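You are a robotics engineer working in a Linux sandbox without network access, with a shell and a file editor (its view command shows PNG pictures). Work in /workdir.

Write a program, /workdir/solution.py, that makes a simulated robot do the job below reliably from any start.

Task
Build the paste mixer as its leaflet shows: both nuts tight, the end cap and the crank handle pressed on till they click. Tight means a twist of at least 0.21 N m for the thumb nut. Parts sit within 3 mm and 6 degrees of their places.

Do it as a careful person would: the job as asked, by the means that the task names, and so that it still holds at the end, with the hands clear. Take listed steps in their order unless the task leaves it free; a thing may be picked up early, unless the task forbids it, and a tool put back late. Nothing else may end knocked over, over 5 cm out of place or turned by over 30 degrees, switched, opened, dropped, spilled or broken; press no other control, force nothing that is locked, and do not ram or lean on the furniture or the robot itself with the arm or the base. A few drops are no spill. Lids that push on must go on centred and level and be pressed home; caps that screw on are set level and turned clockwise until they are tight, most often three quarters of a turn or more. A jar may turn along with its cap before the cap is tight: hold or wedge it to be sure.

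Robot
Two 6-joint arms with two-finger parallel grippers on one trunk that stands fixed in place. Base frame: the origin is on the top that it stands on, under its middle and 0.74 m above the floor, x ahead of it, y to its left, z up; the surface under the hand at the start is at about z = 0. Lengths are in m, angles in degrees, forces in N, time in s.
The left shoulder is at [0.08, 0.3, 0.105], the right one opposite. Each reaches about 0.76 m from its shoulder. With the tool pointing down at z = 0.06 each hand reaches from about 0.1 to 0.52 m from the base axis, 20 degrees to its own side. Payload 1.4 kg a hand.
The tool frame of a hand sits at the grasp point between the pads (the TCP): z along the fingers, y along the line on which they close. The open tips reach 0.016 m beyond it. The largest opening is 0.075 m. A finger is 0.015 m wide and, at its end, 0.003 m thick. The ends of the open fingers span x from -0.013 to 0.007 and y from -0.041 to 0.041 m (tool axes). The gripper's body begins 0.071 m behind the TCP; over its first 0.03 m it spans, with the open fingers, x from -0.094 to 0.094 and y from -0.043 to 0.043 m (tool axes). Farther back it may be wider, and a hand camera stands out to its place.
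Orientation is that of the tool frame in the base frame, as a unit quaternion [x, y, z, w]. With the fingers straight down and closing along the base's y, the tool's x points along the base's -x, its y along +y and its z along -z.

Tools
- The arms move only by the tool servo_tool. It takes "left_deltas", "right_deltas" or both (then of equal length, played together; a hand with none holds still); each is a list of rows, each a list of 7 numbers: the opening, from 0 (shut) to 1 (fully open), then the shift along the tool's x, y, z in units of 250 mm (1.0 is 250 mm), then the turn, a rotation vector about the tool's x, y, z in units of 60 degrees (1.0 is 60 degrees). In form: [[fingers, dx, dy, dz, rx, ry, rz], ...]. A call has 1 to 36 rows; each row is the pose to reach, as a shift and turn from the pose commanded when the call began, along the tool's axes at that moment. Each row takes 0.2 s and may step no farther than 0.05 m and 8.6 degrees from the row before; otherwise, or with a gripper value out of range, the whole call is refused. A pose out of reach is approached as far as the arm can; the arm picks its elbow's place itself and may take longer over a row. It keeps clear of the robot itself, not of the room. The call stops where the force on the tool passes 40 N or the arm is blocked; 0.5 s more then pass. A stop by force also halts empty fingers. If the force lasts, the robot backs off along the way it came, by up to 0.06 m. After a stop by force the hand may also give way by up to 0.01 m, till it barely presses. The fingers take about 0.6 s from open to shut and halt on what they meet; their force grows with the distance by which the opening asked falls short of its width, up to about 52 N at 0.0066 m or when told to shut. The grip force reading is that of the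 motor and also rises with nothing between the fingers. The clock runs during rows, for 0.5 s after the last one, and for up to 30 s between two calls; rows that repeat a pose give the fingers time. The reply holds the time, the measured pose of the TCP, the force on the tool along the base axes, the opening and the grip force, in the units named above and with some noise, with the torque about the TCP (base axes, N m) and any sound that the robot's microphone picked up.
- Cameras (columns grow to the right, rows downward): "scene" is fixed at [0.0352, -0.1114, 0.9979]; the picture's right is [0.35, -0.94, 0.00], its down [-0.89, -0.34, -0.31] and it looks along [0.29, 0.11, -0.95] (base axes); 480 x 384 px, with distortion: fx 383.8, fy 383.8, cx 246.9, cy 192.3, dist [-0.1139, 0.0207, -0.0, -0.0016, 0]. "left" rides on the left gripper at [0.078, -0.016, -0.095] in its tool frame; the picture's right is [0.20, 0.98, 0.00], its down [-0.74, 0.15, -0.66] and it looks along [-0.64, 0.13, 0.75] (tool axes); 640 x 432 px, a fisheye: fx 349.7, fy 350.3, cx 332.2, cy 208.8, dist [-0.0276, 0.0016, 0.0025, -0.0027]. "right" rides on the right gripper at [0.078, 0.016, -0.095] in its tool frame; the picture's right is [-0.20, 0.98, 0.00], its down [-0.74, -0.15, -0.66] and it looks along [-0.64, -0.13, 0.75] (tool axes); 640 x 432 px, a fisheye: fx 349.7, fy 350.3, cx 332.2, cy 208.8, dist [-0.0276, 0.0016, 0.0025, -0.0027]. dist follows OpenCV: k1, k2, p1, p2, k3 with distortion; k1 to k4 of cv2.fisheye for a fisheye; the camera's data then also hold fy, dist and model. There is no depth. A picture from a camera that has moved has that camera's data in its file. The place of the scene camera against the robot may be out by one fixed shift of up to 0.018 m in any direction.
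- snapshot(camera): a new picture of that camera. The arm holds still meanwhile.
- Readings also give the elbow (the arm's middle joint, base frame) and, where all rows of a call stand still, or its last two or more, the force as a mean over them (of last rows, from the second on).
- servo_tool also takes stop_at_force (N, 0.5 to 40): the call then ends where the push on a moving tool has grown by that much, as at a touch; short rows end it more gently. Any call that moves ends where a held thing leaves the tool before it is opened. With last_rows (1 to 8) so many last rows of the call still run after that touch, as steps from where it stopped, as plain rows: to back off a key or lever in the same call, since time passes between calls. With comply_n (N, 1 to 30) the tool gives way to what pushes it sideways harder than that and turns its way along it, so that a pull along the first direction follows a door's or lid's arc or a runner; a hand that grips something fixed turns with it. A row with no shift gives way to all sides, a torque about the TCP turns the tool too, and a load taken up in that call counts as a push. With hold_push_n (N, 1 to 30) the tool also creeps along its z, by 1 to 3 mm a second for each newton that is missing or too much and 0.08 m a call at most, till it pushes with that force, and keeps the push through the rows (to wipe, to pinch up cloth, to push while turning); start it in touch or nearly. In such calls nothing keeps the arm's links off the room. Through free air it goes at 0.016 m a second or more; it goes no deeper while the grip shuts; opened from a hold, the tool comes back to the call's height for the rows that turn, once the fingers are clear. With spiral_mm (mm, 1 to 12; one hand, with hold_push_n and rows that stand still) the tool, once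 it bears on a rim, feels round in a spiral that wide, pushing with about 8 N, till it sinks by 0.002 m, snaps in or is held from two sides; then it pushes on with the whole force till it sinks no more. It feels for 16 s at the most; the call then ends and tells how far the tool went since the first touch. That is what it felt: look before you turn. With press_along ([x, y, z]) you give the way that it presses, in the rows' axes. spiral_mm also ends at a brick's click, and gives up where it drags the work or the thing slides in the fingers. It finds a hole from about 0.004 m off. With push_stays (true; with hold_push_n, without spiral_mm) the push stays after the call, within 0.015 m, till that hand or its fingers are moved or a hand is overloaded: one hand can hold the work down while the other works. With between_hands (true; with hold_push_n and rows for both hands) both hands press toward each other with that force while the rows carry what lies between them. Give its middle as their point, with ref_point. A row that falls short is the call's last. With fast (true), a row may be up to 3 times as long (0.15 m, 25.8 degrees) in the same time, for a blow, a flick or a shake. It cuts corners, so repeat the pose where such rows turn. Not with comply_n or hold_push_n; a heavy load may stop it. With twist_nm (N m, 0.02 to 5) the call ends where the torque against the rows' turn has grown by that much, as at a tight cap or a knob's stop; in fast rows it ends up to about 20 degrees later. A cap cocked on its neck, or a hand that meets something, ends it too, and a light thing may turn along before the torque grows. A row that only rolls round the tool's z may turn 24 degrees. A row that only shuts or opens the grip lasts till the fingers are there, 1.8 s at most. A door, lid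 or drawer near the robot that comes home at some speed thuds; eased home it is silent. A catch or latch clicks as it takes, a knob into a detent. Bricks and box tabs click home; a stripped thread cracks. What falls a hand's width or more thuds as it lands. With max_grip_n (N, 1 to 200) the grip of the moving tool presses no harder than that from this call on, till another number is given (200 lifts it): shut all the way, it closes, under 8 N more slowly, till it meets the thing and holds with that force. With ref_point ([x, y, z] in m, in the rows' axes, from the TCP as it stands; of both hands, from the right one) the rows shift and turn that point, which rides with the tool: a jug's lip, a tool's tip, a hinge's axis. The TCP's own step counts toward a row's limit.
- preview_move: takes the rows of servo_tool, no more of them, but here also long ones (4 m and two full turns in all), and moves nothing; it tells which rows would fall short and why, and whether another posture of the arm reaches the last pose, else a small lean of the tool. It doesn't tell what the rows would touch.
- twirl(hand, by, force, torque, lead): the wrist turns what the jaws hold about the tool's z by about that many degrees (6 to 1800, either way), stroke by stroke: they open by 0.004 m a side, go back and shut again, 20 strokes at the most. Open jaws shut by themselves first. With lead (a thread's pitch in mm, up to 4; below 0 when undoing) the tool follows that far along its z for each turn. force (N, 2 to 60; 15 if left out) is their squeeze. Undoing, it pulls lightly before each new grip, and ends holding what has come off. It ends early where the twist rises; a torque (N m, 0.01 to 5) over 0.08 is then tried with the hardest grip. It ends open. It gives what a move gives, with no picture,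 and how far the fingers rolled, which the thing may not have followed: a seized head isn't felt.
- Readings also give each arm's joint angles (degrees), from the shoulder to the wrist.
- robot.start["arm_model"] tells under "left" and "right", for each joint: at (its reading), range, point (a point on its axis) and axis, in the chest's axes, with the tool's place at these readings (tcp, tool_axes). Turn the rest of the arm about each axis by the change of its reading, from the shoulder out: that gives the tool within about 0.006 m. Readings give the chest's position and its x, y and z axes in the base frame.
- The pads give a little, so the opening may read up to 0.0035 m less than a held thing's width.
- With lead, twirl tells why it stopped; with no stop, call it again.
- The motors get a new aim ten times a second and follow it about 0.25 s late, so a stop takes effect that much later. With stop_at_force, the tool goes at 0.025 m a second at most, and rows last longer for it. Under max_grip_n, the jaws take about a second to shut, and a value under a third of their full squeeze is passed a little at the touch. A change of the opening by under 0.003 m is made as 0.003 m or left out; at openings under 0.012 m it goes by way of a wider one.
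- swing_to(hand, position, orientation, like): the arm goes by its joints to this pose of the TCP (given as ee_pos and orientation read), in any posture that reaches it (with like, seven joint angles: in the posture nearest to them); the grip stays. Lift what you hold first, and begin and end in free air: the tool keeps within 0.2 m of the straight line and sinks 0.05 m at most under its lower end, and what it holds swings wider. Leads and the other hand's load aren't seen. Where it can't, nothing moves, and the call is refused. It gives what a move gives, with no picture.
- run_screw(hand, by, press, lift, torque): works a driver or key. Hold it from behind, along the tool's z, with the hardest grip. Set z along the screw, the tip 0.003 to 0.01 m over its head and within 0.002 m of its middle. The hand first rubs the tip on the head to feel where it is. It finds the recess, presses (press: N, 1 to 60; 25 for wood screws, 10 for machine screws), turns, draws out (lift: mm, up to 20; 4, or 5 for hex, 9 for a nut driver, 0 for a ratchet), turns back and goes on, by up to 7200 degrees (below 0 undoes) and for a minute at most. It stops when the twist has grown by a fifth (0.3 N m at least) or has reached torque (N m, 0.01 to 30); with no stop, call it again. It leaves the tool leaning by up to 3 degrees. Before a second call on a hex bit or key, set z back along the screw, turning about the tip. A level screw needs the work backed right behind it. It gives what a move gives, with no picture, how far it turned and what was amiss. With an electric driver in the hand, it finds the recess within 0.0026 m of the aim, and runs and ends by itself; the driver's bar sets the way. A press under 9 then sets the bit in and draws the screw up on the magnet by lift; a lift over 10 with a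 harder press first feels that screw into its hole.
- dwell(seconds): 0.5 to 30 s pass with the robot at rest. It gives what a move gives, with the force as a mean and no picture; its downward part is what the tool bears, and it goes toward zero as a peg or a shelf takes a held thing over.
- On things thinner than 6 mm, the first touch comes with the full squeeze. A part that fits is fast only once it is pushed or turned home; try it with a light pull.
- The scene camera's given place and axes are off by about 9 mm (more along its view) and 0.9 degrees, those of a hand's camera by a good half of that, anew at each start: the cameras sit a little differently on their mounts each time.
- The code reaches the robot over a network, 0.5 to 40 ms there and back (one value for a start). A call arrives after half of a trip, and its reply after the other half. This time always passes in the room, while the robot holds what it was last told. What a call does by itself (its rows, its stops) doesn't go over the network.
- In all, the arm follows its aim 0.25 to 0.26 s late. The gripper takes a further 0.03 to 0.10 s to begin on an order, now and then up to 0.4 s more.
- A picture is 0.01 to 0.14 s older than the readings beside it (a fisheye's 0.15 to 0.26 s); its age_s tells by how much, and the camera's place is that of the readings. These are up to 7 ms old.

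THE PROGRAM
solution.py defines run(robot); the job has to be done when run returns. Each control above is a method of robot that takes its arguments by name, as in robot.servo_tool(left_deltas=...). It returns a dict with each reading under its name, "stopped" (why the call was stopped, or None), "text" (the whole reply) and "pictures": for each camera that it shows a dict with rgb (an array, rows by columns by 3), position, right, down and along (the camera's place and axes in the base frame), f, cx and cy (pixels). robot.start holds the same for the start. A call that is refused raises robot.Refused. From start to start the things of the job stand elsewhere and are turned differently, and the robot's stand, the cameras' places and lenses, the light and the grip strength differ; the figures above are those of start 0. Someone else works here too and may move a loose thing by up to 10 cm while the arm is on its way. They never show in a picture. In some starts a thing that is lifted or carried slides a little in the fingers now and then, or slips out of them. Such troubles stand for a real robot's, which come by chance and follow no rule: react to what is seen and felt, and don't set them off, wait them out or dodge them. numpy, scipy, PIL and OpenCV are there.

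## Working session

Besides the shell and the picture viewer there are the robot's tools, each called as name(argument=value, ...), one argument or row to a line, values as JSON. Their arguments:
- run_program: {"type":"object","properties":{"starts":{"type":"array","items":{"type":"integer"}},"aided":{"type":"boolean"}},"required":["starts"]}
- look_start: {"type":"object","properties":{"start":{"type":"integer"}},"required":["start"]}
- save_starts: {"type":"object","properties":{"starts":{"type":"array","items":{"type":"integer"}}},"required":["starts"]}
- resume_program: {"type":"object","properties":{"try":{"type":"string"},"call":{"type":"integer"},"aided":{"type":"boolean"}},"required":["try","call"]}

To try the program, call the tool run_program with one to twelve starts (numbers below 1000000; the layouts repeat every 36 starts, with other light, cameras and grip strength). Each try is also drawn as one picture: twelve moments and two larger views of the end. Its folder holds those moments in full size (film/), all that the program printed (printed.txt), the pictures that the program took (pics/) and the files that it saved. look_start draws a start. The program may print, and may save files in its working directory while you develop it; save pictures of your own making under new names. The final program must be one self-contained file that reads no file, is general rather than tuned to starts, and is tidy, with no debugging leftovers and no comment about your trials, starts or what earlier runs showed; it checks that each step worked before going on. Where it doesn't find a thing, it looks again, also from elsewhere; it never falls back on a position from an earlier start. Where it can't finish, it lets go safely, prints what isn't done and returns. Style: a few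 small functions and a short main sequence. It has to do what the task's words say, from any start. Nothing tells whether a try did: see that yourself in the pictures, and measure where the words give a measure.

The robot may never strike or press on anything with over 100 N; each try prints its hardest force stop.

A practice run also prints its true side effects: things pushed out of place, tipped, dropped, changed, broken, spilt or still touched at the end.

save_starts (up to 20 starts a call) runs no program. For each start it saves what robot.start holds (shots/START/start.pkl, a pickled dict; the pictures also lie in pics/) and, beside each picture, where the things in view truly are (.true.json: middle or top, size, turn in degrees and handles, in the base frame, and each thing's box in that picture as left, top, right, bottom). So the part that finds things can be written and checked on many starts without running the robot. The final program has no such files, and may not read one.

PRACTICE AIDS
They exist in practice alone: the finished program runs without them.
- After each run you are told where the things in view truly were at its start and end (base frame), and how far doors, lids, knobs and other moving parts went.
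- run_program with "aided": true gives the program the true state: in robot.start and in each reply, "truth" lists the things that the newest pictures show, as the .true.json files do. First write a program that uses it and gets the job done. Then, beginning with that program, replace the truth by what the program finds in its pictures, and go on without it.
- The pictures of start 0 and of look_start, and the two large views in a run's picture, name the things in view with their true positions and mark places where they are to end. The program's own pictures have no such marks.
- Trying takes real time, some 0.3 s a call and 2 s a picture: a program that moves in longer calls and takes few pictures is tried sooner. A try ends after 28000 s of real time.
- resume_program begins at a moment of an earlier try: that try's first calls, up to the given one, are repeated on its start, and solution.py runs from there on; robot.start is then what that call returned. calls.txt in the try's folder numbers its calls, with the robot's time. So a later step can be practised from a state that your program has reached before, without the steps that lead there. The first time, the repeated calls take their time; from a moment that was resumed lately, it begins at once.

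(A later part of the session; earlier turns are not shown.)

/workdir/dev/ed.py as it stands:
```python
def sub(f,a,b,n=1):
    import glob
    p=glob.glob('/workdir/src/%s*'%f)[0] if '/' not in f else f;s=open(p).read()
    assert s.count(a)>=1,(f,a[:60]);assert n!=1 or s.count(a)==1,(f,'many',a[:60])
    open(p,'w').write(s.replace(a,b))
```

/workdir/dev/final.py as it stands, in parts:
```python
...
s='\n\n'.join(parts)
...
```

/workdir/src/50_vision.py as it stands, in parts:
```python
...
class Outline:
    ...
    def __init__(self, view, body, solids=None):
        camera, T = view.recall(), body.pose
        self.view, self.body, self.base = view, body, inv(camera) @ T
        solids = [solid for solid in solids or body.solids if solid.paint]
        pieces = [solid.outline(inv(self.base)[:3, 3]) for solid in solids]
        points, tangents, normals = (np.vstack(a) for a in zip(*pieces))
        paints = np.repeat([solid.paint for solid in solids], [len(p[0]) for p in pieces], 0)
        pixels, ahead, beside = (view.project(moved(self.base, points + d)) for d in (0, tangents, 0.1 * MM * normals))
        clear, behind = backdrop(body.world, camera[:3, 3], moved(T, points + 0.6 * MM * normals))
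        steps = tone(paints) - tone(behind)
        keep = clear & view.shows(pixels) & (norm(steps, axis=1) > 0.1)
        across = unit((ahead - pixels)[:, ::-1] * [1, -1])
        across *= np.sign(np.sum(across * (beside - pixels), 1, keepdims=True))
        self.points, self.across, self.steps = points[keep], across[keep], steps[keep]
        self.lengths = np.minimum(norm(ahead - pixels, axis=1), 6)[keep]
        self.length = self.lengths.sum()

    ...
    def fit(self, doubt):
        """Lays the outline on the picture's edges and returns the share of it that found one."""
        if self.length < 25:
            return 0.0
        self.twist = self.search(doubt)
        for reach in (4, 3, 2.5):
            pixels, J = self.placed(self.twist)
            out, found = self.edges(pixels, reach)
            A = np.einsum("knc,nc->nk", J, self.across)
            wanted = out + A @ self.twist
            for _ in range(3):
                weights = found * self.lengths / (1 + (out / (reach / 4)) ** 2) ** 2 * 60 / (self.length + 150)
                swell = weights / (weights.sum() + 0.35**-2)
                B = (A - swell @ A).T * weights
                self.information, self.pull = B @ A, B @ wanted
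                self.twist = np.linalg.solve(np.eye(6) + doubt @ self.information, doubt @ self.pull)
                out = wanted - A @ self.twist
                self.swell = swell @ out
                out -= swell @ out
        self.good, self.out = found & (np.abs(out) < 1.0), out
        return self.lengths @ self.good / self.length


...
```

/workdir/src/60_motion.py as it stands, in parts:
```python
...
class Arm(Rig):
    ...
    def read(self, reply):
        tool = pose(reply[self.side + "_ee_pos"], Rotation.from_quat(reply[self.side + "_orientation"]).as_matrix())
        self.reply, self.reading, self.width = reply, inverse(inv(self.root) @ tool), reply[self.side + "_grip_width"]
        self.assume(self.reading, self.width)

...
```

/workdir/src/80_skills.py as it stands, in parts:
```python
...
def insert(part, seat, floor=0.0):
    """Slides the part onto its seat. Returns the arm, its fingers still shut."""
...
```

```bash
cd /workdir && cat dev/ed.py && python3 - <<'E'
import sys; sys.path.insert(0,'dev')
from ed import sub
sub('50','                self.swell = swell @ out\n','')
sub('50','''        self.good, self.out = found & (np.abs(out) < 1.0), out
        return self.lengths @ self.good / self.length''','''        return self.lengths @ (found & (np.abs(out) < 1.0)) / self.length''')
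sub('50','self.view, self.body, self.base = view, body, inv(camera) @ T','self.view, self.base = view, inv(camera) @ T')
p='src/50_vision.py';s=open(p).read();s=s.replace('self.twist','twist');open(p,'w').write(s)
E
grep -n "\.twist\b" src/*.py; grep -n "Outline(" src/*.py; grep -n "way_back\|\.view\b" src/*.py | head -30; python3 dev/final.py
```

```text
def sub(f,a,b,n=1):
    import glob
    p=glob.glob('/workdir/src/%s*'%f)[0] if '/' not in f else f;s=open(p).read()
    assert s.count(a)>=1,(f,a[:60]);assert n!=1 or s.count(a)==1,(f,'many',a[:60])
    open(p,'w').write(s.replace(a,b))
src/50_vision.py:162:    outline = Outline(view, body)
src/70_look.py:107:    in_sight = sum(Outline(view, body).length for body in mixer) > 200
src/50_vision.py:65:        self.view, self.base = view, inv(camera) @ T
src/50_vision.py:83:        pixels = self.view.project(moved(self.base @ from_twist(twists), self.points))
src/50_vision.py:101:            seen = self.view.tones(at - apart) - self.view.tones(at + apart)
src/50_vision.py:110:        colours = sample(self.view.rgb, pixels[:, None] + offsets[:, None] * self.across[:, None]) * self.view.gain
src/60_motion.py:85:        self.view = View(self, self.ask(self.robot.snapshot, camera=self.side)["pictures"][self.side])
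src/60_motion.py:86:        return self.view
src/80_skills.py:43:        share = match(arm.view, part, 0.4)[0]
src/80_skills.py:51:            sight_square(arm.view, part)
src/80_skills.py:57:    match(arm.view, part)
src/80_skills.py:72:    arm.way_back = part.pose, inv(held)
src/80_skills.py:95:    share = 1 if part.name == "bowl" else track(arm.view, [part], {part: spread([3, 0.3, 3], [1, 8, 1])}, arm.pads)
src/80_skills.py:109:        track(arm.view, [seat.parent], {seat.parent: spread([1.5, 1.5, 0.3], [2, 2, 4 * (seat.parent.name not in ROUND)])})
src/80_skills.py:110:        note("  parent %.2f" % match(arm.view, seat.parent, 9)[0], show(seat.parent.local), err(seat.parent))  #DEV
src/80_skills.py:214:    source, part.local = arm.way_back
src/80_skills.py:249:    share = track(arm.view, [part], {part: jolt})
src/80_skills.py:255:        sight_square(arm.view, part)
src/80_skills.py:337:            match(arm.view, nut)
undefined set()
unused {'_', None}
attrs never read set()
2032 lines; longest 129
[]
```

```bash
cd /workdir && cp -r src bak/src_046 && cp solution.py bak/final_046.py && sed -n 640,668p solution.py
```

```text
        window = colours[rows[:, None], peak[:, None] + np.arange(13)] @ OPPONENT.T
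        profile = np.einsum("nkc,nc->nk", window, window[:, -4:].mean(1) - window[:, :4].mean(1))
        slope = np.maximum(gaussian_filter1d(profile, 1, axis=1, order=1), 0) ** 2 + 1e-9
        out = offsets[peak] + slope @ np.arange(13) / slope.sum(1) / 2 + 0.4 * norm(self.steps[:, 1:], axis=1)
        return out, (likeness(steps[rows, peak], self.steps) > 0.3) & (np.abs(out) < reach)

    def fit(self, doubt):
        """Lays the outline on the picture's edges and returns the share of it that found one."""
        if self.length < 25:
            return 0.0
        twist = self.search(doubt)
        for reach in (4, 3, 2.5):
            pixels, J = self.placed(twist)
            out, found = self.edges(pixels, reach)
            A = np.einsum("knc,nc->nk", J, self.across)
            wanted = out + A @ twist
            for _ in range(3):
                weights = found * self.lengths / (1 + (out / (reach / 4)) ** 2) ** 2 * 60 / (self.length + 150)
                swell = weights / (weights.sum() + 0.35**-2)
                B = (A - swell @ A).T * weights
                self.information, self.pull = B @ A, B @ wanted
                twist = np.linalg.solve(np.eye(6) + doubt @ self.information, doubt @ self.pull)
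                out = wanted - A @ twist
                out -= swell @ out
        return self.lengths @ (found & (np.abs(out) < 1.0)) / self.length


def backdrop(world, eye, points, ignore=()):
    """Whether the eye sees each point, and the paint of what lies behind it."""
```

run_program(
  starts=[290,303],
)

```text
start 290: the program ran to its end; ended at 1436 s after 1256 calls; force stops 0; side effects: none; picture: runs/046_start290/film.png
truly, at the start (base frame, m): mixer base middle [0.305, 0.13, 0.066], turned -90.0 degrees; mixer bowl middle [0.183, 0.349, 0.024], turned -96.0 degrees; gear deck middle [0.339, 0.414, 0.025], turned -87.0 degrees; gear cover middle [0.421, 0.419, 0.015], turned -87.0 degrees; long sleeve middle [0.121, 0.129, 0.028], turned -154.0 degrees; short sleeve middle [0.221, 0.446, 0.015], turned -25.0 degrees; beater middle [0.43, 0.162, 0.013], turned 128.0 degrees; small gear middle [0.346, -0.179, 0.01], turned 94.0 degrees; long sleeve middle [0.405, 0.245, 0.028], turned -35.0 degrees; short sleeve middle [0.16, 0.177, 0.015], turned 91.0 degrees; beater middle [0.439, 0.006, 0.013], turned -170.0 degrees; small gear middle [0.376, -0.32, 0.01], turned 131.0 degrees; bush middle [0.538, -0.142, 0.004], turned 5.0 degrees; drive gear middle [0.225, -0.063, 0.035], turned -101.0 degrees; crank arm middle [0.116, -0.053, 0.015], turned -149.0 degrees; thumb nut middle [0.33, -0.122, 0.007], turned -102.0 degrees
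truly, at the end (base frame, m): mixer base middle [0.305, 0.13, 0.066], turned -90.0 degrees; mixer bowl middle [0.304, 0.129, 0.04], turned 98.0 degrees; gear deck middle [0.305, 0.13, 0.085], turned -90.0 degrees; gear cover middle [0.305, 0.13, 0.11], turned -90.0 degrees; long sleeve middle [0.305, 0.026, 0.044], turned -64.0 degrees; short sleeve middle [0.305, 0.026, 0.093], turned 170.0 degrees; beater middle [0.305, 0.149, 0.064], turned 61.0 degrees; small gear middle [0.305, 0.111, 0.095], turned -169.0 degrees; beater middle [0.305, 0.111, 0.064], turned 101.0 degrees; small gear middle [0.305, 0.15, 0.095], turned -119.0 degrees; drive gear middle [0.305, 0.068, 0.121], turned -88.0 degrees; crank arm middle [0.306, 0.046, 0.148], turned -88.0 degrees; thumb nut middle [0.305, 0.026, 0.12], turned -110.0 degrees; thumb nut middle [0.305, 0.234, 0.12], turned -5.0 degrees; crank handle middle [0.306, 0.022, 0.156], turned 168.0 degrees; end cap middle [0.305, 0.067, 0.153], turned -85.0 degrees
Setback: the bush is not in the fingers
Setback: the bush was not where it had been seen
Setback: the fingers met something wider than the small gear
Setback: the small gear cannot reach its place in this grip
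The paste mixer is built.

start 303: the program ran to its end; ended at 1312 s after 1152 calls; force stops 0; side effects: none; picture: runs/046_start303/film.png
truly, at the start (base frame, m): mixer base middle [0.358, 0.134, 0.066], turned -85.0 degrees; mixer bowl middle [0.203, 0.421, 0.024], turned 174.0 degrees; gear deck middle [0.411, 0.423, 0.025], turned -86.0 degrees; gear cover middle [0.492, 0.429, 0.015], turned -86.0 degrees; long sleeve middle [0.22, 0.166, 0.028], turned -180.0 degrees; short sleeve middle [0.171, 0.06, 0.015], turned -91.0 degrees; beater middle [0.505, 0.19, 0.013], turned -73.0 degrees; small gear middle [0.059, -0.144, 0.01], turned -94.0 degrees; long sleeve middle [0.47, 0.075, 0.028], turned -24.0 degrees; short sleeve middle [0.261, -0.174, 0.015], turned -41.0 degrees; beater middle [0.292, -0.047, 0.013], turned 80.0 degrees; small gear middle [0.125, -0.06, 0.01], turned -90.0 degrees; bush middle [0.135, 0.0, 0.004], turned 62.0 degrees; drive gear middle [0.233, 0.087, 0.035], turned 26.0 degrees; crank arm middle [0.533, -0.152, 0.015], turned 99.0 degrees; thumb nut middle [0.252, -0.241, 0.007], turned 75.0 degrees
truly, at the end (base frame, m): mixer base middle [0.358, 0.134, 0.066], turned -85.0 degrees; mixer bowl middle [0.356, 0.134, 0.04], turned 27.0 degrees; gear deck middle [0.357, 0.134, 0.085], turned -85.0 degrees; gear cover middle [0.358, 0.135, 0.11], turned -85.0 degrees; drive gear middle [0.363, 0.073, 0.12], turned 6.0 degrees; crank arm middle [0.365, 0.052, 0.148], turned -84.0 degrees; thumb nut middle [0.349, 0.238, 0.12], turned 117.0 degrees; thumb nut middle [0.367, 0.03, 0.12], turned -65.0 degrees; crank handle middle [0.368, 0.028, 0.158], turned -67.0 degrees; end cap middle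 [0.363, 0.073, 0.153], turned -113.0 degrees; column middle [0.265, -0.435, 0.024], turned -90.0 degrees; boiler middle [0.27, -0.54, 0.033], turned -90.0 degrees; dome middle [0.365, -0.455, 0.029], turned -90.0 degrees; petal basket middle [0.375, -0.55, 0.025], turned -90.0 degrees; swan neck middle [0.465, -0.48, 0.058], turned -90.0 degrees; plate rest middle [0.451, 0.426, 0.006], turned -86.0 degrees
Setback: the crank was not where it had been seen
The paste mixer is built.
```

View /workdir/runs/046_start290/film.png

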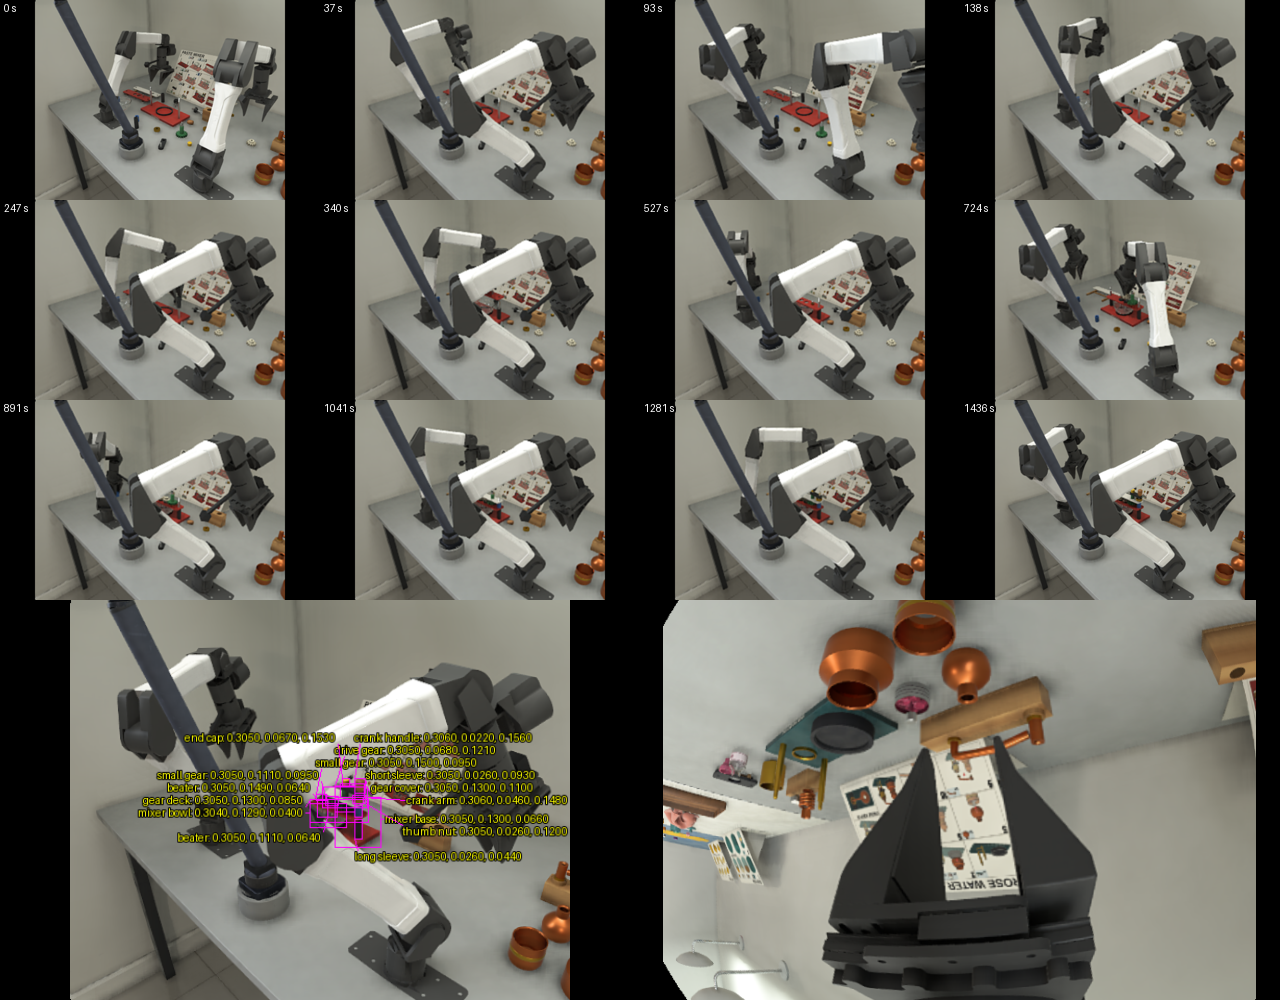

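```bash
cd /workdir; ls runs/046_start290 runs/046_start290/film; head -5 runs/046_start290/calls.txt
```

```text
runs/046_start290:
calls.txt
film
film.png
pics
printed.txt
solution.py

runs/046_start290/film:
00_0s.png
01_37s.png
02_93s.png
03_138s.png
04_247s.png
05_340s.png
06_527s.png
07_724s.png
08_891s.png
09_1041s.png
10_1281s.png
11_1436s.png
1 3.2 s servo_tool
2 3.9 s servo_tool
3 5.0 s dwell
4 5.0 s snapshot
5 6.0 s servo_tool
```

run_program(
  starts=[24,25,26,27,28,29,30,31,32,33,34,35],
)

```text
start 24: the program ran to its end; ended at 2311 s after 1960 calls; force stops 0; side effects: none; picture: runs/047_start24/film.png
truly, at the start (base frame, m): mixer base middle [0.367, 0.421, 0.066], turned -93.0 degrees; mixer bowl middle [0.167, 0.637, 0.024], turned -130.0 degrees; gear deck middle [0.381, 0.728, 0.024], turned -72.0 degrees; gear cover middle [0.491, 0.724, 0.015], turned -92.0 degrees; long sleeve middle [0.245, 0.239, 0.028], turned 34.0 degrees; short sleeve middle [0.294, 0.214, 0.015], turned 36.0 degrees; beater middle [0.227, 0.324, 0.013], turned -172.0 degrees; small gear middle [0.131, 0.18, 0.01], turned 57.0 degrees; long sleeve middle [0.47, 0.409, 0.028], turned -39.0 degrees; short sleeve middle [0.239, 0.466, 0.015], turned -134.0 degrees; beater middle [0.45, 0.007, 0.013], turned -116.0 degrees; small gear middle [0.087, 0.425, 0.01], turned 69.0 degrees; bush middle [0.546, 0.098, 0.004], turned -41.0 degrees; drive gear middle [0.228, 0.043, 0.035], turned 59.0 degrees; crank arm middle [0.374, 0.105, 0.015], turned 55.0 degrees; thumb nut middle [0.187, 0.244, 0.007], turned 0.0 degrees
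truly, at the end (base frame, m): mixer base middle [0.367, 0.421, 0.066], turned -93.0 degrees; mixer bowl middle [0.367, 0.422, 0.04], turned -174.0 degrees; gear deck middle [0.368, 0.421, 0.085], turned 87.0 degrees; gear cover middle [0.367, 0.422, 0.11], turned -93.0 degrees; long sleeve middle [0.363, 0.317, 0.044], turned 19.0 degrees; short sleeve middle [0.362, 0.317, 0.093], turned -40.0 degrees; beater middle [0.368, 0.439, 0.064], turned 107.0 degrees; small gear middle [0.368, 0.439, 0.095], turned 9.0 degrees; long sleeve middle [0.372, 0.525, 0.044], turned 3.0 degrees; short sleeve middle [0.371, 0.525, 0.093], turned -152.0 degrees; beater middle [0.367, 0.403, 0.064], turned 61.0 degrees; small gear middle [0.367, 0.403, 0.095], turned 68.0 degrees; drive gear middle [0.362, 0.361, 0.119], turned 166.0 degrees; crank arm middle [0.35, 0.34, 0.145], turned -103.0 degrees; thumb nut middle [0.362, 0.317, 0.12], turned 44.0 degrees; thumb nut middle [0.372, 0.525, 0.12], turned -53.0 degrees
Setback: the small gear cannot reach its place in this grip
Setback: the cover is not in the fingers
Setback: the nut is not in the fingers
Setback: the cap has not clicked
Setback: the cap is not quite home
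Setback: the cap has not stayed in its place
Setback: the cap is not in the fingers
Setback: the cap is not in the fingers
Setback: the cap is nowhere to be seen
Setback: the cap is nowhere to be seen
Setback: the cap is nowhere to be seen
Setback: the cap is nowhere to be seen
Setback: the cap is nowhere to be seen
Not done: the cap and all that follows it.

start 25: the program ran to its end; ended at 1311 s after 1111 calls; force stops 0; side effects: none; picture: runs/047_start25/film.png
truly, at the start (base frame, m): mixer base middle [0.355, -0.02, 0.066], turned -90.0 degrees; mixer bowl middle [0.188, 0.275, 0.024], turned -177.0 degrees; gear deck middle [0.338, 0.285, 0.025], turned -92.0 degrees; gear cover middle [0.42, 0.282, 0.015], turned -92.0 degrees; long sleeve middle [0.217, 0.15, 0.028], turned 26.0 degrees; short sleeve middle [0.273, 0.152, 0.015], turned 61.0 degrees; beater middle [0.221, -0.255, 0.013], turned 124.0 degrees; long sleeve middle [0.108, -0.073, 0.028], turned 23.0 degrees; short sleeve middle [0.351, -0.203, 0.015], turned -82.0 degrees; beater middle [0.157, -0.369, 0.013], turned 168.0 degrees; small gear middle [0.459, -0.389, 0.01], turned 79.0 degrees; drive gear middle [0.363, -0.331, 0.035], turned -61.0 degrees; crank arm middle [0.242, -0.15, 0.015], turned 79.0 degrees; thumb nut middle [0.134, 0.061, 0.007], turned 168.0 degrees; thumb nut middle [0.479, -0.003, 0.007], turned -78.0 degrees; crank handle middle [0.477, -0.106, 0.011], turned -102.0 degrees
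truly, at the end (base frame, m): mixer base middle [0.355, -0.02, 0.066], turned -90.0 degrees; mixer bowl middle [0.355, -0.02, 0.04], turned 61.0 degrees; gear deck middle [0.355, -0.021, 0.085], turned -90.0 degrees; gear cover middle [0.355, -0.02, 0.11], turned -90.0 degrees; beater middle [0.354, -0.003, 0.064], turned 119.0 degrees; small gear middle [0.355, -0.039, 0.095], turned -75.0 degrees; long sleeve middle [0.355, -0.124, 0.044], turned 53.0 degrees; short sleeve middle [0.354, -0.124, 0.093], turned -7.0 degrees; beater middle [0.355, -0.039, 0.064], turned 105.0 degrees; drive gear middle [0.355, -0.082, 0.121], turned 0.0 degrees; crank arm middle [0.355, -0.105, 0.148], turned -90.0 degrees; thumb nut middle [0.355, -0.124, 0.12], turned -31.0 degrees; thumb nut middle [0.355, 0.084, 0.12], turned -72.0 degrees; crank handle middle [0.354, -0.128, 0.157], turned -91.0 degrees; end cap middle [0.355, -0.083, 0.153], turned 30.0 degrees; plate rest middle [0.378, 0.283, 0.006], turned -92.0 degrees
Setback: stopped in row 4 (right hand): the held thing left the tool; the commanded pose is now the measured one
The paste mixer is built.

start 26: the program ran to its end; ended at 1272 s after 1140 calls; force stops 0; side effects: none; picture: runs/047_start26/film.png
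truly, at the start (base frame, m): mixer base middle [0.362, 0.133, 0.066], turned -93.0 degrees; mixer bowl middle [0.169, 0.424, 0.024], turned -72.0 degrees; gear deck middle [0.413, 0.409, 0.025], turned -92.0 degrees; gear cover middle [0.495, 0.407, 0.015], turned -92.0 degrees; long sleeve middle [0.493, 0.095, 0.028], turned -10.0 degrees; short sleeve middle [0.506, 0.143, 0.015], turned 108.0 degrees; beater middle [0.32, -0.041, 0.013], turned -139.0 degrees; small gear middle [0.246, -0.215, 0.01], turned -129.0 degrees; long sleeve middle [0.237, -0.023, 0.028], turned -110.0 degrees; short sleeve middle [0.257, 0.119, 0.015], turned -7.0 degrees; beater middle [0.47, -0.23, 0.013], turned 8.0 degrees; small gear middle [0.38, -0.351, 0.01], turned -55.0 degrees; bush middle [0.364, -0.179, 0.004], turned 177.0 degrees; drive gear middle [0.29, -0.119, 0.035], turned -80.0 degrees; crank arm middle [0.498, -0.021, 0.015], turned -29.0 degrees; thumb nut middle [0.223, -0.096, 0.007], turned -149.0 degrees
truly, at the end (base frame, m): mixer base middle [0.362, 0.133, 0.066], turned -93.0 degrees; mixer bowl middle [0.362, 0.134, 0.04], turned 120.0 degrees; gear deck middle [0.363, 0.134, 0.085], turned -93.0 degrees; gear cover middle [0.362, 0.134, 0.11], turned -92.0 degrees; short sleeve middle [0.357, 0.029, 0.093], turned 91.0 degrees; beater middle [0.363, 0.153, 0.064], turned 118.0 degrees; small gear middle [0.361, 0.116, 0.095], turned -48.0 degrees; long sleeve middle [0.357, 0.029, 0.044], turned -82.0 degrees; short sleeve middle [0.366, 0.237, 0.093], turned 51.0 degrees; small gear middle [0.363, 0.153, 0.095], turned 28.0 degrees; drive gear middle [0.359, 0.072, 0.12], turned -89.0 degrees; crank arm middle [0.359, 0.05, 0.148], turned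 -89.0 degrees; thumb nut middle [0.357, 0.03, 0.12], turned -143.0 degrees; thumb nut middle [0.367, 0.237, 0.12], turned 110.0 degrees; crank handle middle [0.36, 0.027, 0.157], turned 175.0 degrees; end cap middle [0.359, 0.072, 0.153], turned 97.0 degrees
The paste mixer is built.

start 27: the program ran to its end; ended at 1384 s after 1244 calls; force stops 0; side effects: none; picture: runs/047_start27/film.png
truly, at the start (base frame, m): mixer base middle [0.355, 0.13, 0.066], turned -90.0 degrees; mixer bowl middle [0.216, 0.399, 0.024], turned 58.0 degrees; gear deck middle [0.392, 0.399, 0.025], turned -88.0 degrees; gear cover middle [0.473, 0.403, 0.015], turned -88.0 degrees; long sleeve middle [0.305, -0.103, 0.028], turned 175.0 degrees; short sleeve middle [0.329, 0.335, 0.015], turned 79.0 degrees; beater middle [0.203, 0.085, 0.013], turned -167.0 degrees; small gear middle [0.389, -0.276, 0.01], turned -166.0 degrees; long sleeve middle [0.512, 0.058, 0.028], turned 93.0 degrees; short sleeve middle [0.382, -0.041, 0.015], turned 119.0 degrees; beater middle [0.38, -0.161, 0.013], turned -178.0 degrees; small gear middle [0.467, 0.113, 0.01], turned 5.0 degrees; bush middle [0.207, -0.078, 0.004], turned 119.0 degrees; drive gear middle [0.232, -0.257, 0.035], turned -164.0 degrees; crank arm middle [0.123, -0.081, 0.015], turned 30.0 degrees; thumb nut middle [0.105, 0.049, 0.007], turned -48.0 degrees
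truly, at the end (base frame, m): mixer base middle [0.355, 0.13, 0.066], turned -90.0 degrees; mixer bowl middle [0.354, 0.129, 0.04], turned 13.0 degrees; gear deck middle [0.355, 0.13, 0.085], turned -90.0 degrees; gear cover middle [0.356, 0.13, 0.11], turned -90.0 degrees; long sleeve middle [0.355, 0.026, 0.044], turned -170.0 degrees; short sleeve middle [0.355, 0.234, 0.093], turned 64.0 degrees; drive gear middle [0.355, 0.068, 0.121], turned -92.0 degrees; crank arm middle [0.354, 0.045, 0.148], turned -92.0 degrees; thumb nut middle [0.355, 0.234, 0.12], turned -37.0 degrees; thumb nut middle [0.355, 0.026, 0.12], turned -115.0 degrees; crank handle middle [0.354, 0.021, 0.156], turned -105.0 degrees; end cap middle [0.355, 0.066, 0.153], turned -103.0 degrees; column middle [0.265, -0.435, 0.024], turned -90.0 degrees; boiler middle [0.27, -0.54, 0.033], turned -90.0 degrees; dome middle [0.365, -0.455, 0.029], turned -90.0 degrees; plate rest middle [0.431, 0.401, 0.006], turned -88.0 degrees
Setback: the cap was not where it had been seen
Setback: the handle does not go down
The paste mixer is built.

start 28: the program ran to its end; ended at 1777 s after 1597 calls; force stops 0; side effects: none; picture: runs/047_start28/film.png
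truly, at the start (base frame, m): mixer base middle [0.412, 0.113, 0.066], turned 89.0 degrees; mixer bowl middle [0.271, 0.351, 0.024], turned -84.0 degrees; gear deck middle [0.411, 0.382, 0.025], turned -88.0 degrees; gear cover middle [0.493, 0.385, 0.015], turned -88.0 degrees; long sleeve middle [0.261, 0.222, 0.028], turned 59.0 degrees; short sleeve middle [0.161, 0.401, 0.015], turned 52.0 degrees; beater middle [0.287, -0.213, 0.013], turned 28.0 degrees; small gear middle [0.167, 0.126, 0.01], turned 165.0 degrees; long sleeve middle [0.287, 0.016, 0.028], turned -5.0 degrees; beater middle [0.397, -0.18, 0.013], turned 120.0 degrees; small gear middle [0.542, -0.133, 0.01], turned -124.0 degrees; bush middle [0.16, -0.108, 0.004], turned -171.0 degrees; drive gear middle [0.176, 0.033, 0.035], turned 80.0 degrees; crank arm middle [0.357, -0.098, 0.015], turned 60.0 degrees; thumb nut middle [0.304, 0.138, 0.007], turned -164.0 degrees; thumb nut middle [0.248, -0.066, 0.007], turned -57.0 degrees
truly, at the end (base frame, m): mixer base middle [0.412, 0.113, 0.066], turned 89.0 degrees; mixer bowl middle [0.413, 0.114, 0.04], turned 154.0 degrees; gear deck middle [0.411, 0.112, 0.085], turned -91.0 degrees; gear cover middle [0.412, 0.113, 0.11], turned -91.0 degrees; small gear middle [0.412, 0.094, 0.095], turned -35.0 degrees; long sleeve middle [0.41, 0.009, 0.044], turned -36.0 degrees; short sleeve middle [0.409, 0.009, 0.093], turned 133.0 degrees; drive gear middle [0.41, 0.051, 0.12], turned 77.0 degrees; crank arm middle [0.405, 0.029, 0.148], turned -103.0 degrees; thumb nut middle [0.414, 0.217, 0.12], turned -126.0 degrees; thumb nut middle [0.41, 0.009, 0.12], turned -48.0 degrees; crank handle middle [0.4, 0.006, 0.157], turned -71.0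 degrees; end cap middle [0.41, 0.05, 0.153], turned 23.0 degrees; column middle [0.265, -0.435, 0.024], turned -90.0 degrees; boiler middle [0.27, -0.54, 0.033], turned -90.0 degrees; dome middle [0.365, -0.455, 0.029], turned -90.0 degrees
Setback: the small gear was not where it had been seen
Setback: the small gear cannot reach its place in this grip
Setback: the handle does not go down
Setback: the handle does not go down
The paste mixer is built.

start 29: the program ran to its end; ended at 1303 s after 1185 calls; force stops 0; side effects: none; picture: runs/047_start29/film.png
truly, at the start (base frame, m): mixer base middle [0.355, 0.03, 0.066], turned -90.0 degrees; mixer bowl middle [0.229, 0.279, 0.024], turned -87.0 degrees; gear deck middle [0.406, 0.294, 0.025], turned -94.0 degrees; gear cover middle [0.487, 0.288, 0.015], turned -94.0 degrees; short sleeve middle [0.474, 0.107, 0.015], turned -176.0 degrees; beater middle [0.455, -0.359, 0.013], turned -63.0 degrees; small gear middle [0.665, -0.126, 0.01], turned 49.0 degrees; long sleeve middle [0.191, 0.042, 0.028], turned -101.0 degrees; short sleeve middle [0.458, -0.04, 0.015], turned -34.0 degrees; beater middle [0.312, -0.394, 0.013], turned -13.0 degrees; small gear middle [0.297, -0.209, 0.01], turned -178.0 degrees; bush middle [0.096, 0.089, 0.004], turned -78.0 degrees; drive gear middle [0.324, -0.293, 0.035], turned -5.0 degrees; crank arm middle [0.381, -0.181, 0.015], turned 70.0 degrees; thumb nut middle [0.142, -0.056, 0.007], turned 177.0 degrees; thumb nut middle [0.125, 0.187, 0.007], turned -109.0 degrees
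truly, at the end (base frame, m): mixer base middle [0.355, 0.03, 0.066], turned -90.0 degrees; mixer bowl middle [0.354, 0.029, 0.04], turned 166.0 degrees; gear deck middle [0.356, 0.03, 0.085], turned -90.0 degrees; gear cover middle [0.355, 0.03, 0.11], turned -90.0 degrees; long sleeve middle [0.355, -0.074, 0.044], turned 137.0 degrees; short sleeve middle [0.355, 0.134, 0.093], turned -146.0 degrees; beater middle [0.355, 0.049, 0.064], turned 121.0 degrees; small gear middle [0.355, 0.05, 0.095], turned 30.0 degrees; long sleeve middle [0.355, 0.134, 0.044], turned -116.0 degrees; short sleeve middle [0.355, -0.074, 0.093], turned -5.0 degrees; beater middle [0.356, 0.012, 0.064], turned 75.0 degrees; small gear middle [0.356, 0.012, 0.095], turned -104.0 degrees; bush middle [0.355, -0.031, 0.082], turned -138.0 degrees; drive gear middle [0.356, -0.032, 0.121], turned 0.0 degrees; crank arm middle [0.356, -0.055, 0.148], turned -90.0 degrees; thumb nut middle [0.355, -0.074, 0.12], turned 169.0 degrees
The paste mixer is built.

start 30: the program ran to its end; ended at 1193 s after 1061 calls; force stops 0; side effects: none; picture: runs/047_start30/film.png
truly, at the start (base frame, m): mixer base middle [0.36, 0.125, 0.066], turned -93.0 degrees; mixer bowl middle [0.196, 0.426, 0.024], turned -84.0 degrees; gear deck middle [0.384, 0.398, 0.025], turned -80.0 degrees; gear cover middle [0.464, 0.412, 0.015], turned -80.0 degrees; short sleeve middle [0.49, -0.014, 0.015], turned 72.0 degrees; beater middle [0.223, -0.24, 0.013], turned 36.0 degrees; small gear middle [0.359, -0.162, 0.01], turned -66.0 degrees; long sleeve middle [0.123, 0.104, 0.028], turned 113.0 degrees; short sleeve middle [0.287, -0.058, 0.015], turned 8.0 degrees; beater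 middle [0.24, -0.139, 0.013], turned -124.0 degrees; small gear middle [0.373, -0.069, 0.01], turned -121.0 degrees; bush middle [0.489, -0.189, 0.004], turned -40.0 degrees; drive gear middle [0.11, 0.022, 0.035], turned 96.0 degrees; crank arm middle [0.501, 0.125, 0.015], turned 132.0 degrees; thumb nut middle [0.248, 0.214, 0.007], turned 156.0 degrees; thumb nut middle [0.374, -0.321, 0.007], turned -171.0 degrees
truly, at the end (base frame, m): mixer base middle [0.36, 0.126, 0.066], turned -93.0 degrees; mixer bowl middle [0.36, 0.125, 0.04], turned -132.0 degrees; gear deck middle [0.361, 0.126, 0.085], turned -93.0 degrees; gear cover middle [0.36, 0.126, 0.11], turned -93.0 degrees; long sleeve middle [0.366, 0.229, 0.044], turned -68.0 degrees; short sleeve middle [0.366, 0.229, 0.093], turned 114.0 degrees; drive gear middle [0.357, 0.064, 0.121], turned 179.0 degrees; crank arm middle [0.357, 0.042, 0.148], turned -91.0 degrees; thumb nut middle [0.365, 0.229, 0.12], turned -154.0 degrees; thumb nut middle [0.356, 0.022, 0.12], turned -134.0 degrees; crank handle middle [0.357, 0.018, 0.156], turned 161.0 degrees; end cap middle [0.357, 0.063, 0.153], turned -3.0 degrees; column middle [0.265, -0.435, 0.024], turned -90.0 degrees; boiler middle [0.27, -0.54, 0.033], turned -90.0 degrees; dome middle [0.365, -0.455, 0.029], turned -90.0 degrees; plate rest middle [0.423, 0.405, 0.006], turned -80.0 degrees
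The paste mixer is built.

start 31: the program ran to its end; ended at 1193 s after 1081 calls; force stops 0; side effects: none; picture: runs/047_start31/film.png
truly, at the start (base frame, m): mixer base middle [0.355, 0.13, 0.066], turned -90.0 degrees; mixer bowl middle [0.21, 0.387, 0.024], turned -9.0 degrees; gear deck middle [0.397, 0.451, 0.025], turned -96.0 degrees; gear cover middle [0.479, 0.442, 0.015], turned -96.0 degrees; long sleeve middle [0.235, 0.173, 0.028], turned -136.0 degrees; short sleeve middle [0.119, -0.125, 0.015], turned -68.0 degrees; beater middle [0.475, 0.025, 0.013], turned -26.0 degrees; small gear middle [0.212, 0.028, 0.01], turned 90.0 degrees; long sleeve middle [0.506, 0.155, 0.028], turned 121.0 degrees; short sleeve middle [0.461, 0.172, 0.015], turned 118.0 degrees; beater middle [0.265, -0.142, 0.013], turned 80.0 degrees; small gear middle [0.358, -0.108, 0.01], turned 89.0 degrees; bush middle [0.465, -0.248, 0.004], turned 111.0 degrees; drive gear middle [0.134, 0.065, 0.035], turned 120.0 degrees; crank arm middle [0.303, -0.049, 0.015], turned 95.0 degrees; thumb nut middle [0.181, 0.153, 0.007], turned -175.0 degrees
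truly, at the end (base frame, m): mixer base middle [0.355, 0.13, 0.066], turned -90.0 degrees; mixer bowl middle [0.355, 0.13, 0.04], turned -37.0 degrees; gear deck middle [0.355, 0.131, 0.085], turned -90.0 degrees; gear cover middle [0.355, 0.131, 0.11], turned -90.0 degrees; long sleeve middle [0.355, 0.234, 0.044], turned -76.0 degrees; short sleeve middle [0.355, 0.026, 0.093], turned -53.0 degrees; beater middle [0.355, 0.149, 0.064], turned 90.0 degrees; small gear middle [0.355, 0.112, 0.095], turned 135.0 degrees; long sleeve middle [0.355, 0.026, 0.044], turned 61.0 degrees; short sleeve middle [0.355, 0.234, 0.093], turned 163.0 degrees; beater middle [0.355, 0.112, 0.064], turned 135.0 degrees; small gear middle [0.355, 0.15, 0.095], turned 91.0 degrees; drive gear middle [0.355, 0.069, 0.121], turned -179.0 degrees; crank arm middle [0.355, 0.046, 0.148], turned -89.0 degrees; thumb nut middle [0.355, 0.026, 0.12], turned 132.0 degrees; thumb nut middle [0.355, 0.234, 0.12], turned -104.0 degrees
The paste mixer is built.

start 32: the program ran to its end; ended at 1220 s after 1096 calls; force stops 0; side effects: none; picture: runs/047_start32/film.png
truly, at the start (base frame, m): mixer base middle [0.355, 0.53, 0.066], turned -90.0 degrees; mixer bowl middle [0.118, 0.684, 0.024], turned 11.0 degrees; gear deck middle [0.358, 0.828, 0.025], turned -97.0 degrees; gear cover middle [0.439, 0.819, 0.015], turned -97.0 degrees; long sleeve middle [0.503, 0.608, 0.028], turned 73.0 degrees; short sleeve middle [0.239, 0.57, 0.015], turned 101.0 degrees; beater middle [0.54, 0.198, 0.013], turned -66.0 degrees; small gear middle [0.482, 0.461, 0.01], turned -75.0 degrees; long sleeve middle [0.509, 0.555, 0.028], turned 40.0 degrees; short sleeve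 middle [0.219, 0.516, 0.015], turned -50.0 degrees; beater middle [0.391, 0.346, 0.013], turned -34.0 degrees; small gear middle [0.335, 0.215, 0.01], turned 48.0 degrees; drive gear middle [0.258, 0.192, 0.035], turned -97.0 degrees; crank arm middle [0.129, 0.497, 0.015], turned -56.0 degrees; thumb nut middle [0.286, 0.341, 0.007], turned 98.0 degrees; thumb nut middle [0.183, 0.23, 0.007], turned 50.0 degrees
truly, at the end (base frame, m): mixer base middle [0.355, 0.53, 0.066], turned -90.0 degrees; mixer bowl middle [0.356, 0.53, 0.04], turned -17.0 degrees; gear deck middle [0.355, 0.53, 0.085], turned -90.0 degrees; gear cover middle [0.355, 0.531, 0.11], turned -90.0 degrees; drive gear middle [0.355, 0.469, 0.121], turned -89.0 degrees; crank arm middle [0.355, 0.446, 0.148], turned -89.0 degrees; thumb nut middle [0.355, 0.634, 0.12], turned 77.0 degrees; thumb nut middle [0.355, 0.426, 0.12], turned 44.0 degrees; crank handle middle [0.356, 0.422, 0.156], turned -100.0 degrees; end cap middle [0.355, 0.468, 0.153], turned -5.0 degrees; flask middle [0.26, -0.545, 0.028], turned -90.0 degrees; boiler middle [0.27, -0.14, 0.033], turned -90.0 degrees; cooler cup middle [0.35, -0.55, 0.028], turned -90.0 degrees; petal basket middle [0.375, -0.15, 0.025], turned -90.0 degrees; beater block middle [0.465, 0.295, 0.03], turned -90.0 degrees; cooling coil middle [0.445, -0.547, 0.064], turned -90.0 degrees
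The paste mixer is built.

start 33: the program ran to its end; ended at 1219 s after 1064 calls; force stops 0; side effects: none; picture: runs/047_start33/film.png
truly, at the start (base frame, m): mixer base middle [0.41, 0.132, 0.066], turned 89.0 degrees; mixer bowl middle [0.202, 0.34, 0.024], turned -128.0 degrees; gear deck middle [0.382, 0.426, 0.025], turned -76.0 degrees; gear cover middle [0.462, 0.447, 0.015], turned -76.0 degrees; long sleeve middle [0.275, 0.085, 0.028], turned -44.0 degrees; short sleeve middle [0.151, 0.168, 0.015], turned 56.0 degrees; beater middle [0.373, -0.28, 0.013], turned 95.0 degrees; small gear middle [0.039, -0.117, 0.01], turned 47.0 degrees; long sleeve middle [0.215, 0.125, 0.028], turned -172.0 degrees; short sleeve middle [0.248, 0.19, 0.015], turned 137.0 degrees; beater middle [0.353, -0.027, 0.013], turned 44.0 degrees; small gear middle [0.284, 0.025, 0.01], turned 99.0 degrees; bush middle [0.393, -0.211, 0.004], turned -32.0 degrees; drive gear middle [0.29, -0.171, 0.035], turned 25.0 degrees; crank arm middle [0.231, 0.023, 0.015], turned 84.0 degrees; thumb nut middle [0.38, -0.1, 0.007], turned 4.0 degrees
truly, at the end (base frame, m): mixer base middle [0.41, 0.132, 0.066], turned 89.0 degrees; mixer bowl middle [0.409, 0.132, 0.04], turned 77.0 degrees; gear deck middle [0.409, 0.131, 0.085], turned -91.0 degrees; gear cover middle [0.41, 0.131, 0.11], turned -91.0 degrees; long sleeve middle [0.407, 0.028, 0.044], turned -174.0 degrees; drive gear middle [0.408, 0.069, 0.121], turned 90.0 degrees; crank arm middle [0.408, 0.046, 0.148], turned -90.0 degrees; thumb nut middle [0.412, 0.236, 0.12], turned 10.0 degrees; thumb nut middle [0.408, 0.028, 0.12], turned 178.0 degrees; crank handle middle [0.408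, 0.023, 0.156], turned 164.0 degrees; end cap middle [0.408, 0.068, 0.153], turned -152.0 degrees; column middle [0.265, -0.435, 0.024], turned -90.0 degrees; boiler middle [0.27, -0.54, 0.033], turned -90.0 degrees; dome middle [0.365, -0.455, 0.029], turned -90.0 degrees; plate rest middle [0.421, 0.436, 0.006], turned -76.0 degrees; petal basket middle [0.375, -0.55, 0.025], turned -90.0 degrees
The paste mixer is built.

start 34: the program ran to its end; ended at 1279 s after 1120 calls; force stops 0; side effects: none; picture: runs/047_start34/film.png
truly, at the start (base frame, m): mixer base middle [0.332, -0.068, 0.066], turned -91.0 degrees; mixer bowl middle [0.181, 0.155, 0.024], turned 119.0 degrees; gear deck middle [0.404, 0.218, 0.025], turned -90.0 degrees; gear cover middle [0.486, 0.218, 0.015], turned -90.0 degrees; long sleeve middle [0.293, 0.157, 0.028], turned 147.0 degrees; short sleeve middle [0.411, -0.227, 0.015], turned 40.0 degrees; beater middle [0.366, -0.438, 0.013], turned -21.0 degrees; small gear middle [0.544, -0.23, 0.01], turned -87.0 degrees; long sleeve middle [0.227, -0.169, 0.028], turned 16.0 degrees; short sleeve middle [0.492, 0.013, 0.015], turned -89.0 degrees; beater middle [0.376, -0.296, 0.013], turned 90.0 degrees; small gear middle [0.151, -0.38, 0.01], turned -80.0 degrees; bush middle [0.214, -0.331, 0.004], turned 120.0 degrees; drive gear middle [0.277, -0.282, 0.035], turned -155.0 degrees; crank arm middle [0.46, 0.065, 0.015], turned 8.0 degrees; crank handle middle [0.454, -0.153, 0.011], turned 128.0 degrees
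truly, at the end (base frame, m): mixer base middle [0.332, -0.068, 0.066], turned -91.0 degrees; mixer bowl middle [0.331, -0.068, 0.04], turned 90.0 degrees; gear deck middle [0.332, -0.067, 0.085], turned -91.0 degrees; gear cover middle [0.332, -0.068, 0.11], turned -91.0 degrees; short sleeve middle [0.33, -0.172, 0.093], turned 8.0 degrees; beater middle [0.331, -0.085, 0.064], turned 74.0 degrees; small gear middle [0.331, -0.085, 0.095], turned -16.0 degrees; long sleeve middle [0.33, -0.172, 0.044], turned 44.0 degrees; short sleeve middle [0.333, 0.036, 0.093], turned -75.0 degrees; beater middle [0.332, -0.049, 0.064], turned 30.0 degrees; small gear middle [0.333, -0.049, 0.095], turned 30.0 degrees; drive gear middle [0.331, -0.13, 0.121], turned -90.0 degrees; crank arm middle [0.331, -0.153, 0.148], turned -90.0 degrees; thumb nut middle [0.333, 0.036, 0.12], turned -71.0 degrees; thumb nut middle [0.33, -0.172, 0.12], turned -154.0 degrees; crank handle middle [0.331, -0.176, 0.156], turned -107.0 degrees
Setback: the short sleeve was not where it had been seen
The paste mixer is built.

start 35: the program ran to its end; ended at 101 s after 100 calls; force stops 0; side effects: none; picture: runs/047_start35/film.png
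truly, at the start (base frame, m): mixer base middle [0.365, -0.166, 0.066], turned -91.0 degrees; mixer bowl middle [0.283, 0.057, 0.024], turned -87.0 degrees; gear deck middle [0.392, 0.093, 0.025], turned -88.0 degrees; gear cover middle [0.474, 0.095, 0.015], turned -88.0 degrees; long sleeve middle [0.177, -0.094, 0.028], turned 99.0 degrees; short sleeve middle [0.107, -0.063, 0.015], turned -142.0 degrees; beater middle [0.36, -0.353, 0.013], turned 51.0 degrees; small gear middle [0.274, -0.613, 0.01], turned 14.0 degrees; long sleeve middle [0.229, 0.168, 0.028], turned -147.0 degrees; beater middle [0.522, -0.543, 0.013], turned 19.0 degrees; small gear middle [0.251, -0.395, 0.01], turned 95.0 degrees; bush middle [0.516, -0.292, 0.004], turned -46.0 degrees; drive gear middle [0.371, -0.459, 0.035], turned -43.0 degrees; crank arm middle [0.513, -0.117, 0.015], turned -150.0 degrees; thumb nut middle [0.245, -0.28, 0.007], turned -19.0 degrees; thumb nut middle [0.13, -0.468, 0.007], turned 159.0 degrees
truly, at the end (base frame, m): mixer base middle [0.365, -0.166, 0.066], turned -91.0 degrees; mixer bowl middle [0.283, 0.057, 0.024], turned -87.0 degrees; gear deck middle [0.392, 0.093, 0.025], turned -88.0 degrees; gear cover middle [0.474, 0.095, 0.015], turned -88.0 degrees; long sleeve middle [0.177, -0.094, 0.028], turned 99.0 degrees; short sleeve middle [0.107, -0.063, 0.015], turned -142.0 degrees; beater middle [0.36, -0.353, 0.013], turned 51.0 degrees; small gear middle [0.274, -0.613, 0.01], turned 14.0 degrees; long sleeve middle [0.229, 0.168, 0.028], turned -147.0 degrees; short sleeve middle [0.26, -0.087, 0.015], turned 167.0 degrees; beater middle [0.522, -0.543, 0.013], turned 19.0 degrees; small gear middle [0.251, -0.395, 0.01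], turned 95.0 degrees; bush middle [0.516, -0.292, 0.004], turned -46.0 degrees; drive gear middle [0.371, -0.459, 0.035], turned -43.0 degrees; crank arm middle [0.513, -0.117, 0.015], turned -150.0 degrees; thumb nut middle [0.245, -0.28, 0.007], turned -19.0 degrees
Setback: stopped in row 4 (left hand): the arm was blocked (forearm on something outside); the commanded pose is now the measured one
Setback: stopped in row 3 (left hand): the arm was blocked (forearm on something outside); the commanded pose is now the measured one
Setback: stopped in row 5 (left hand): the arm was blocked (forearm on something outside); the commanded pose is now the measured one
Not done: everything.
```

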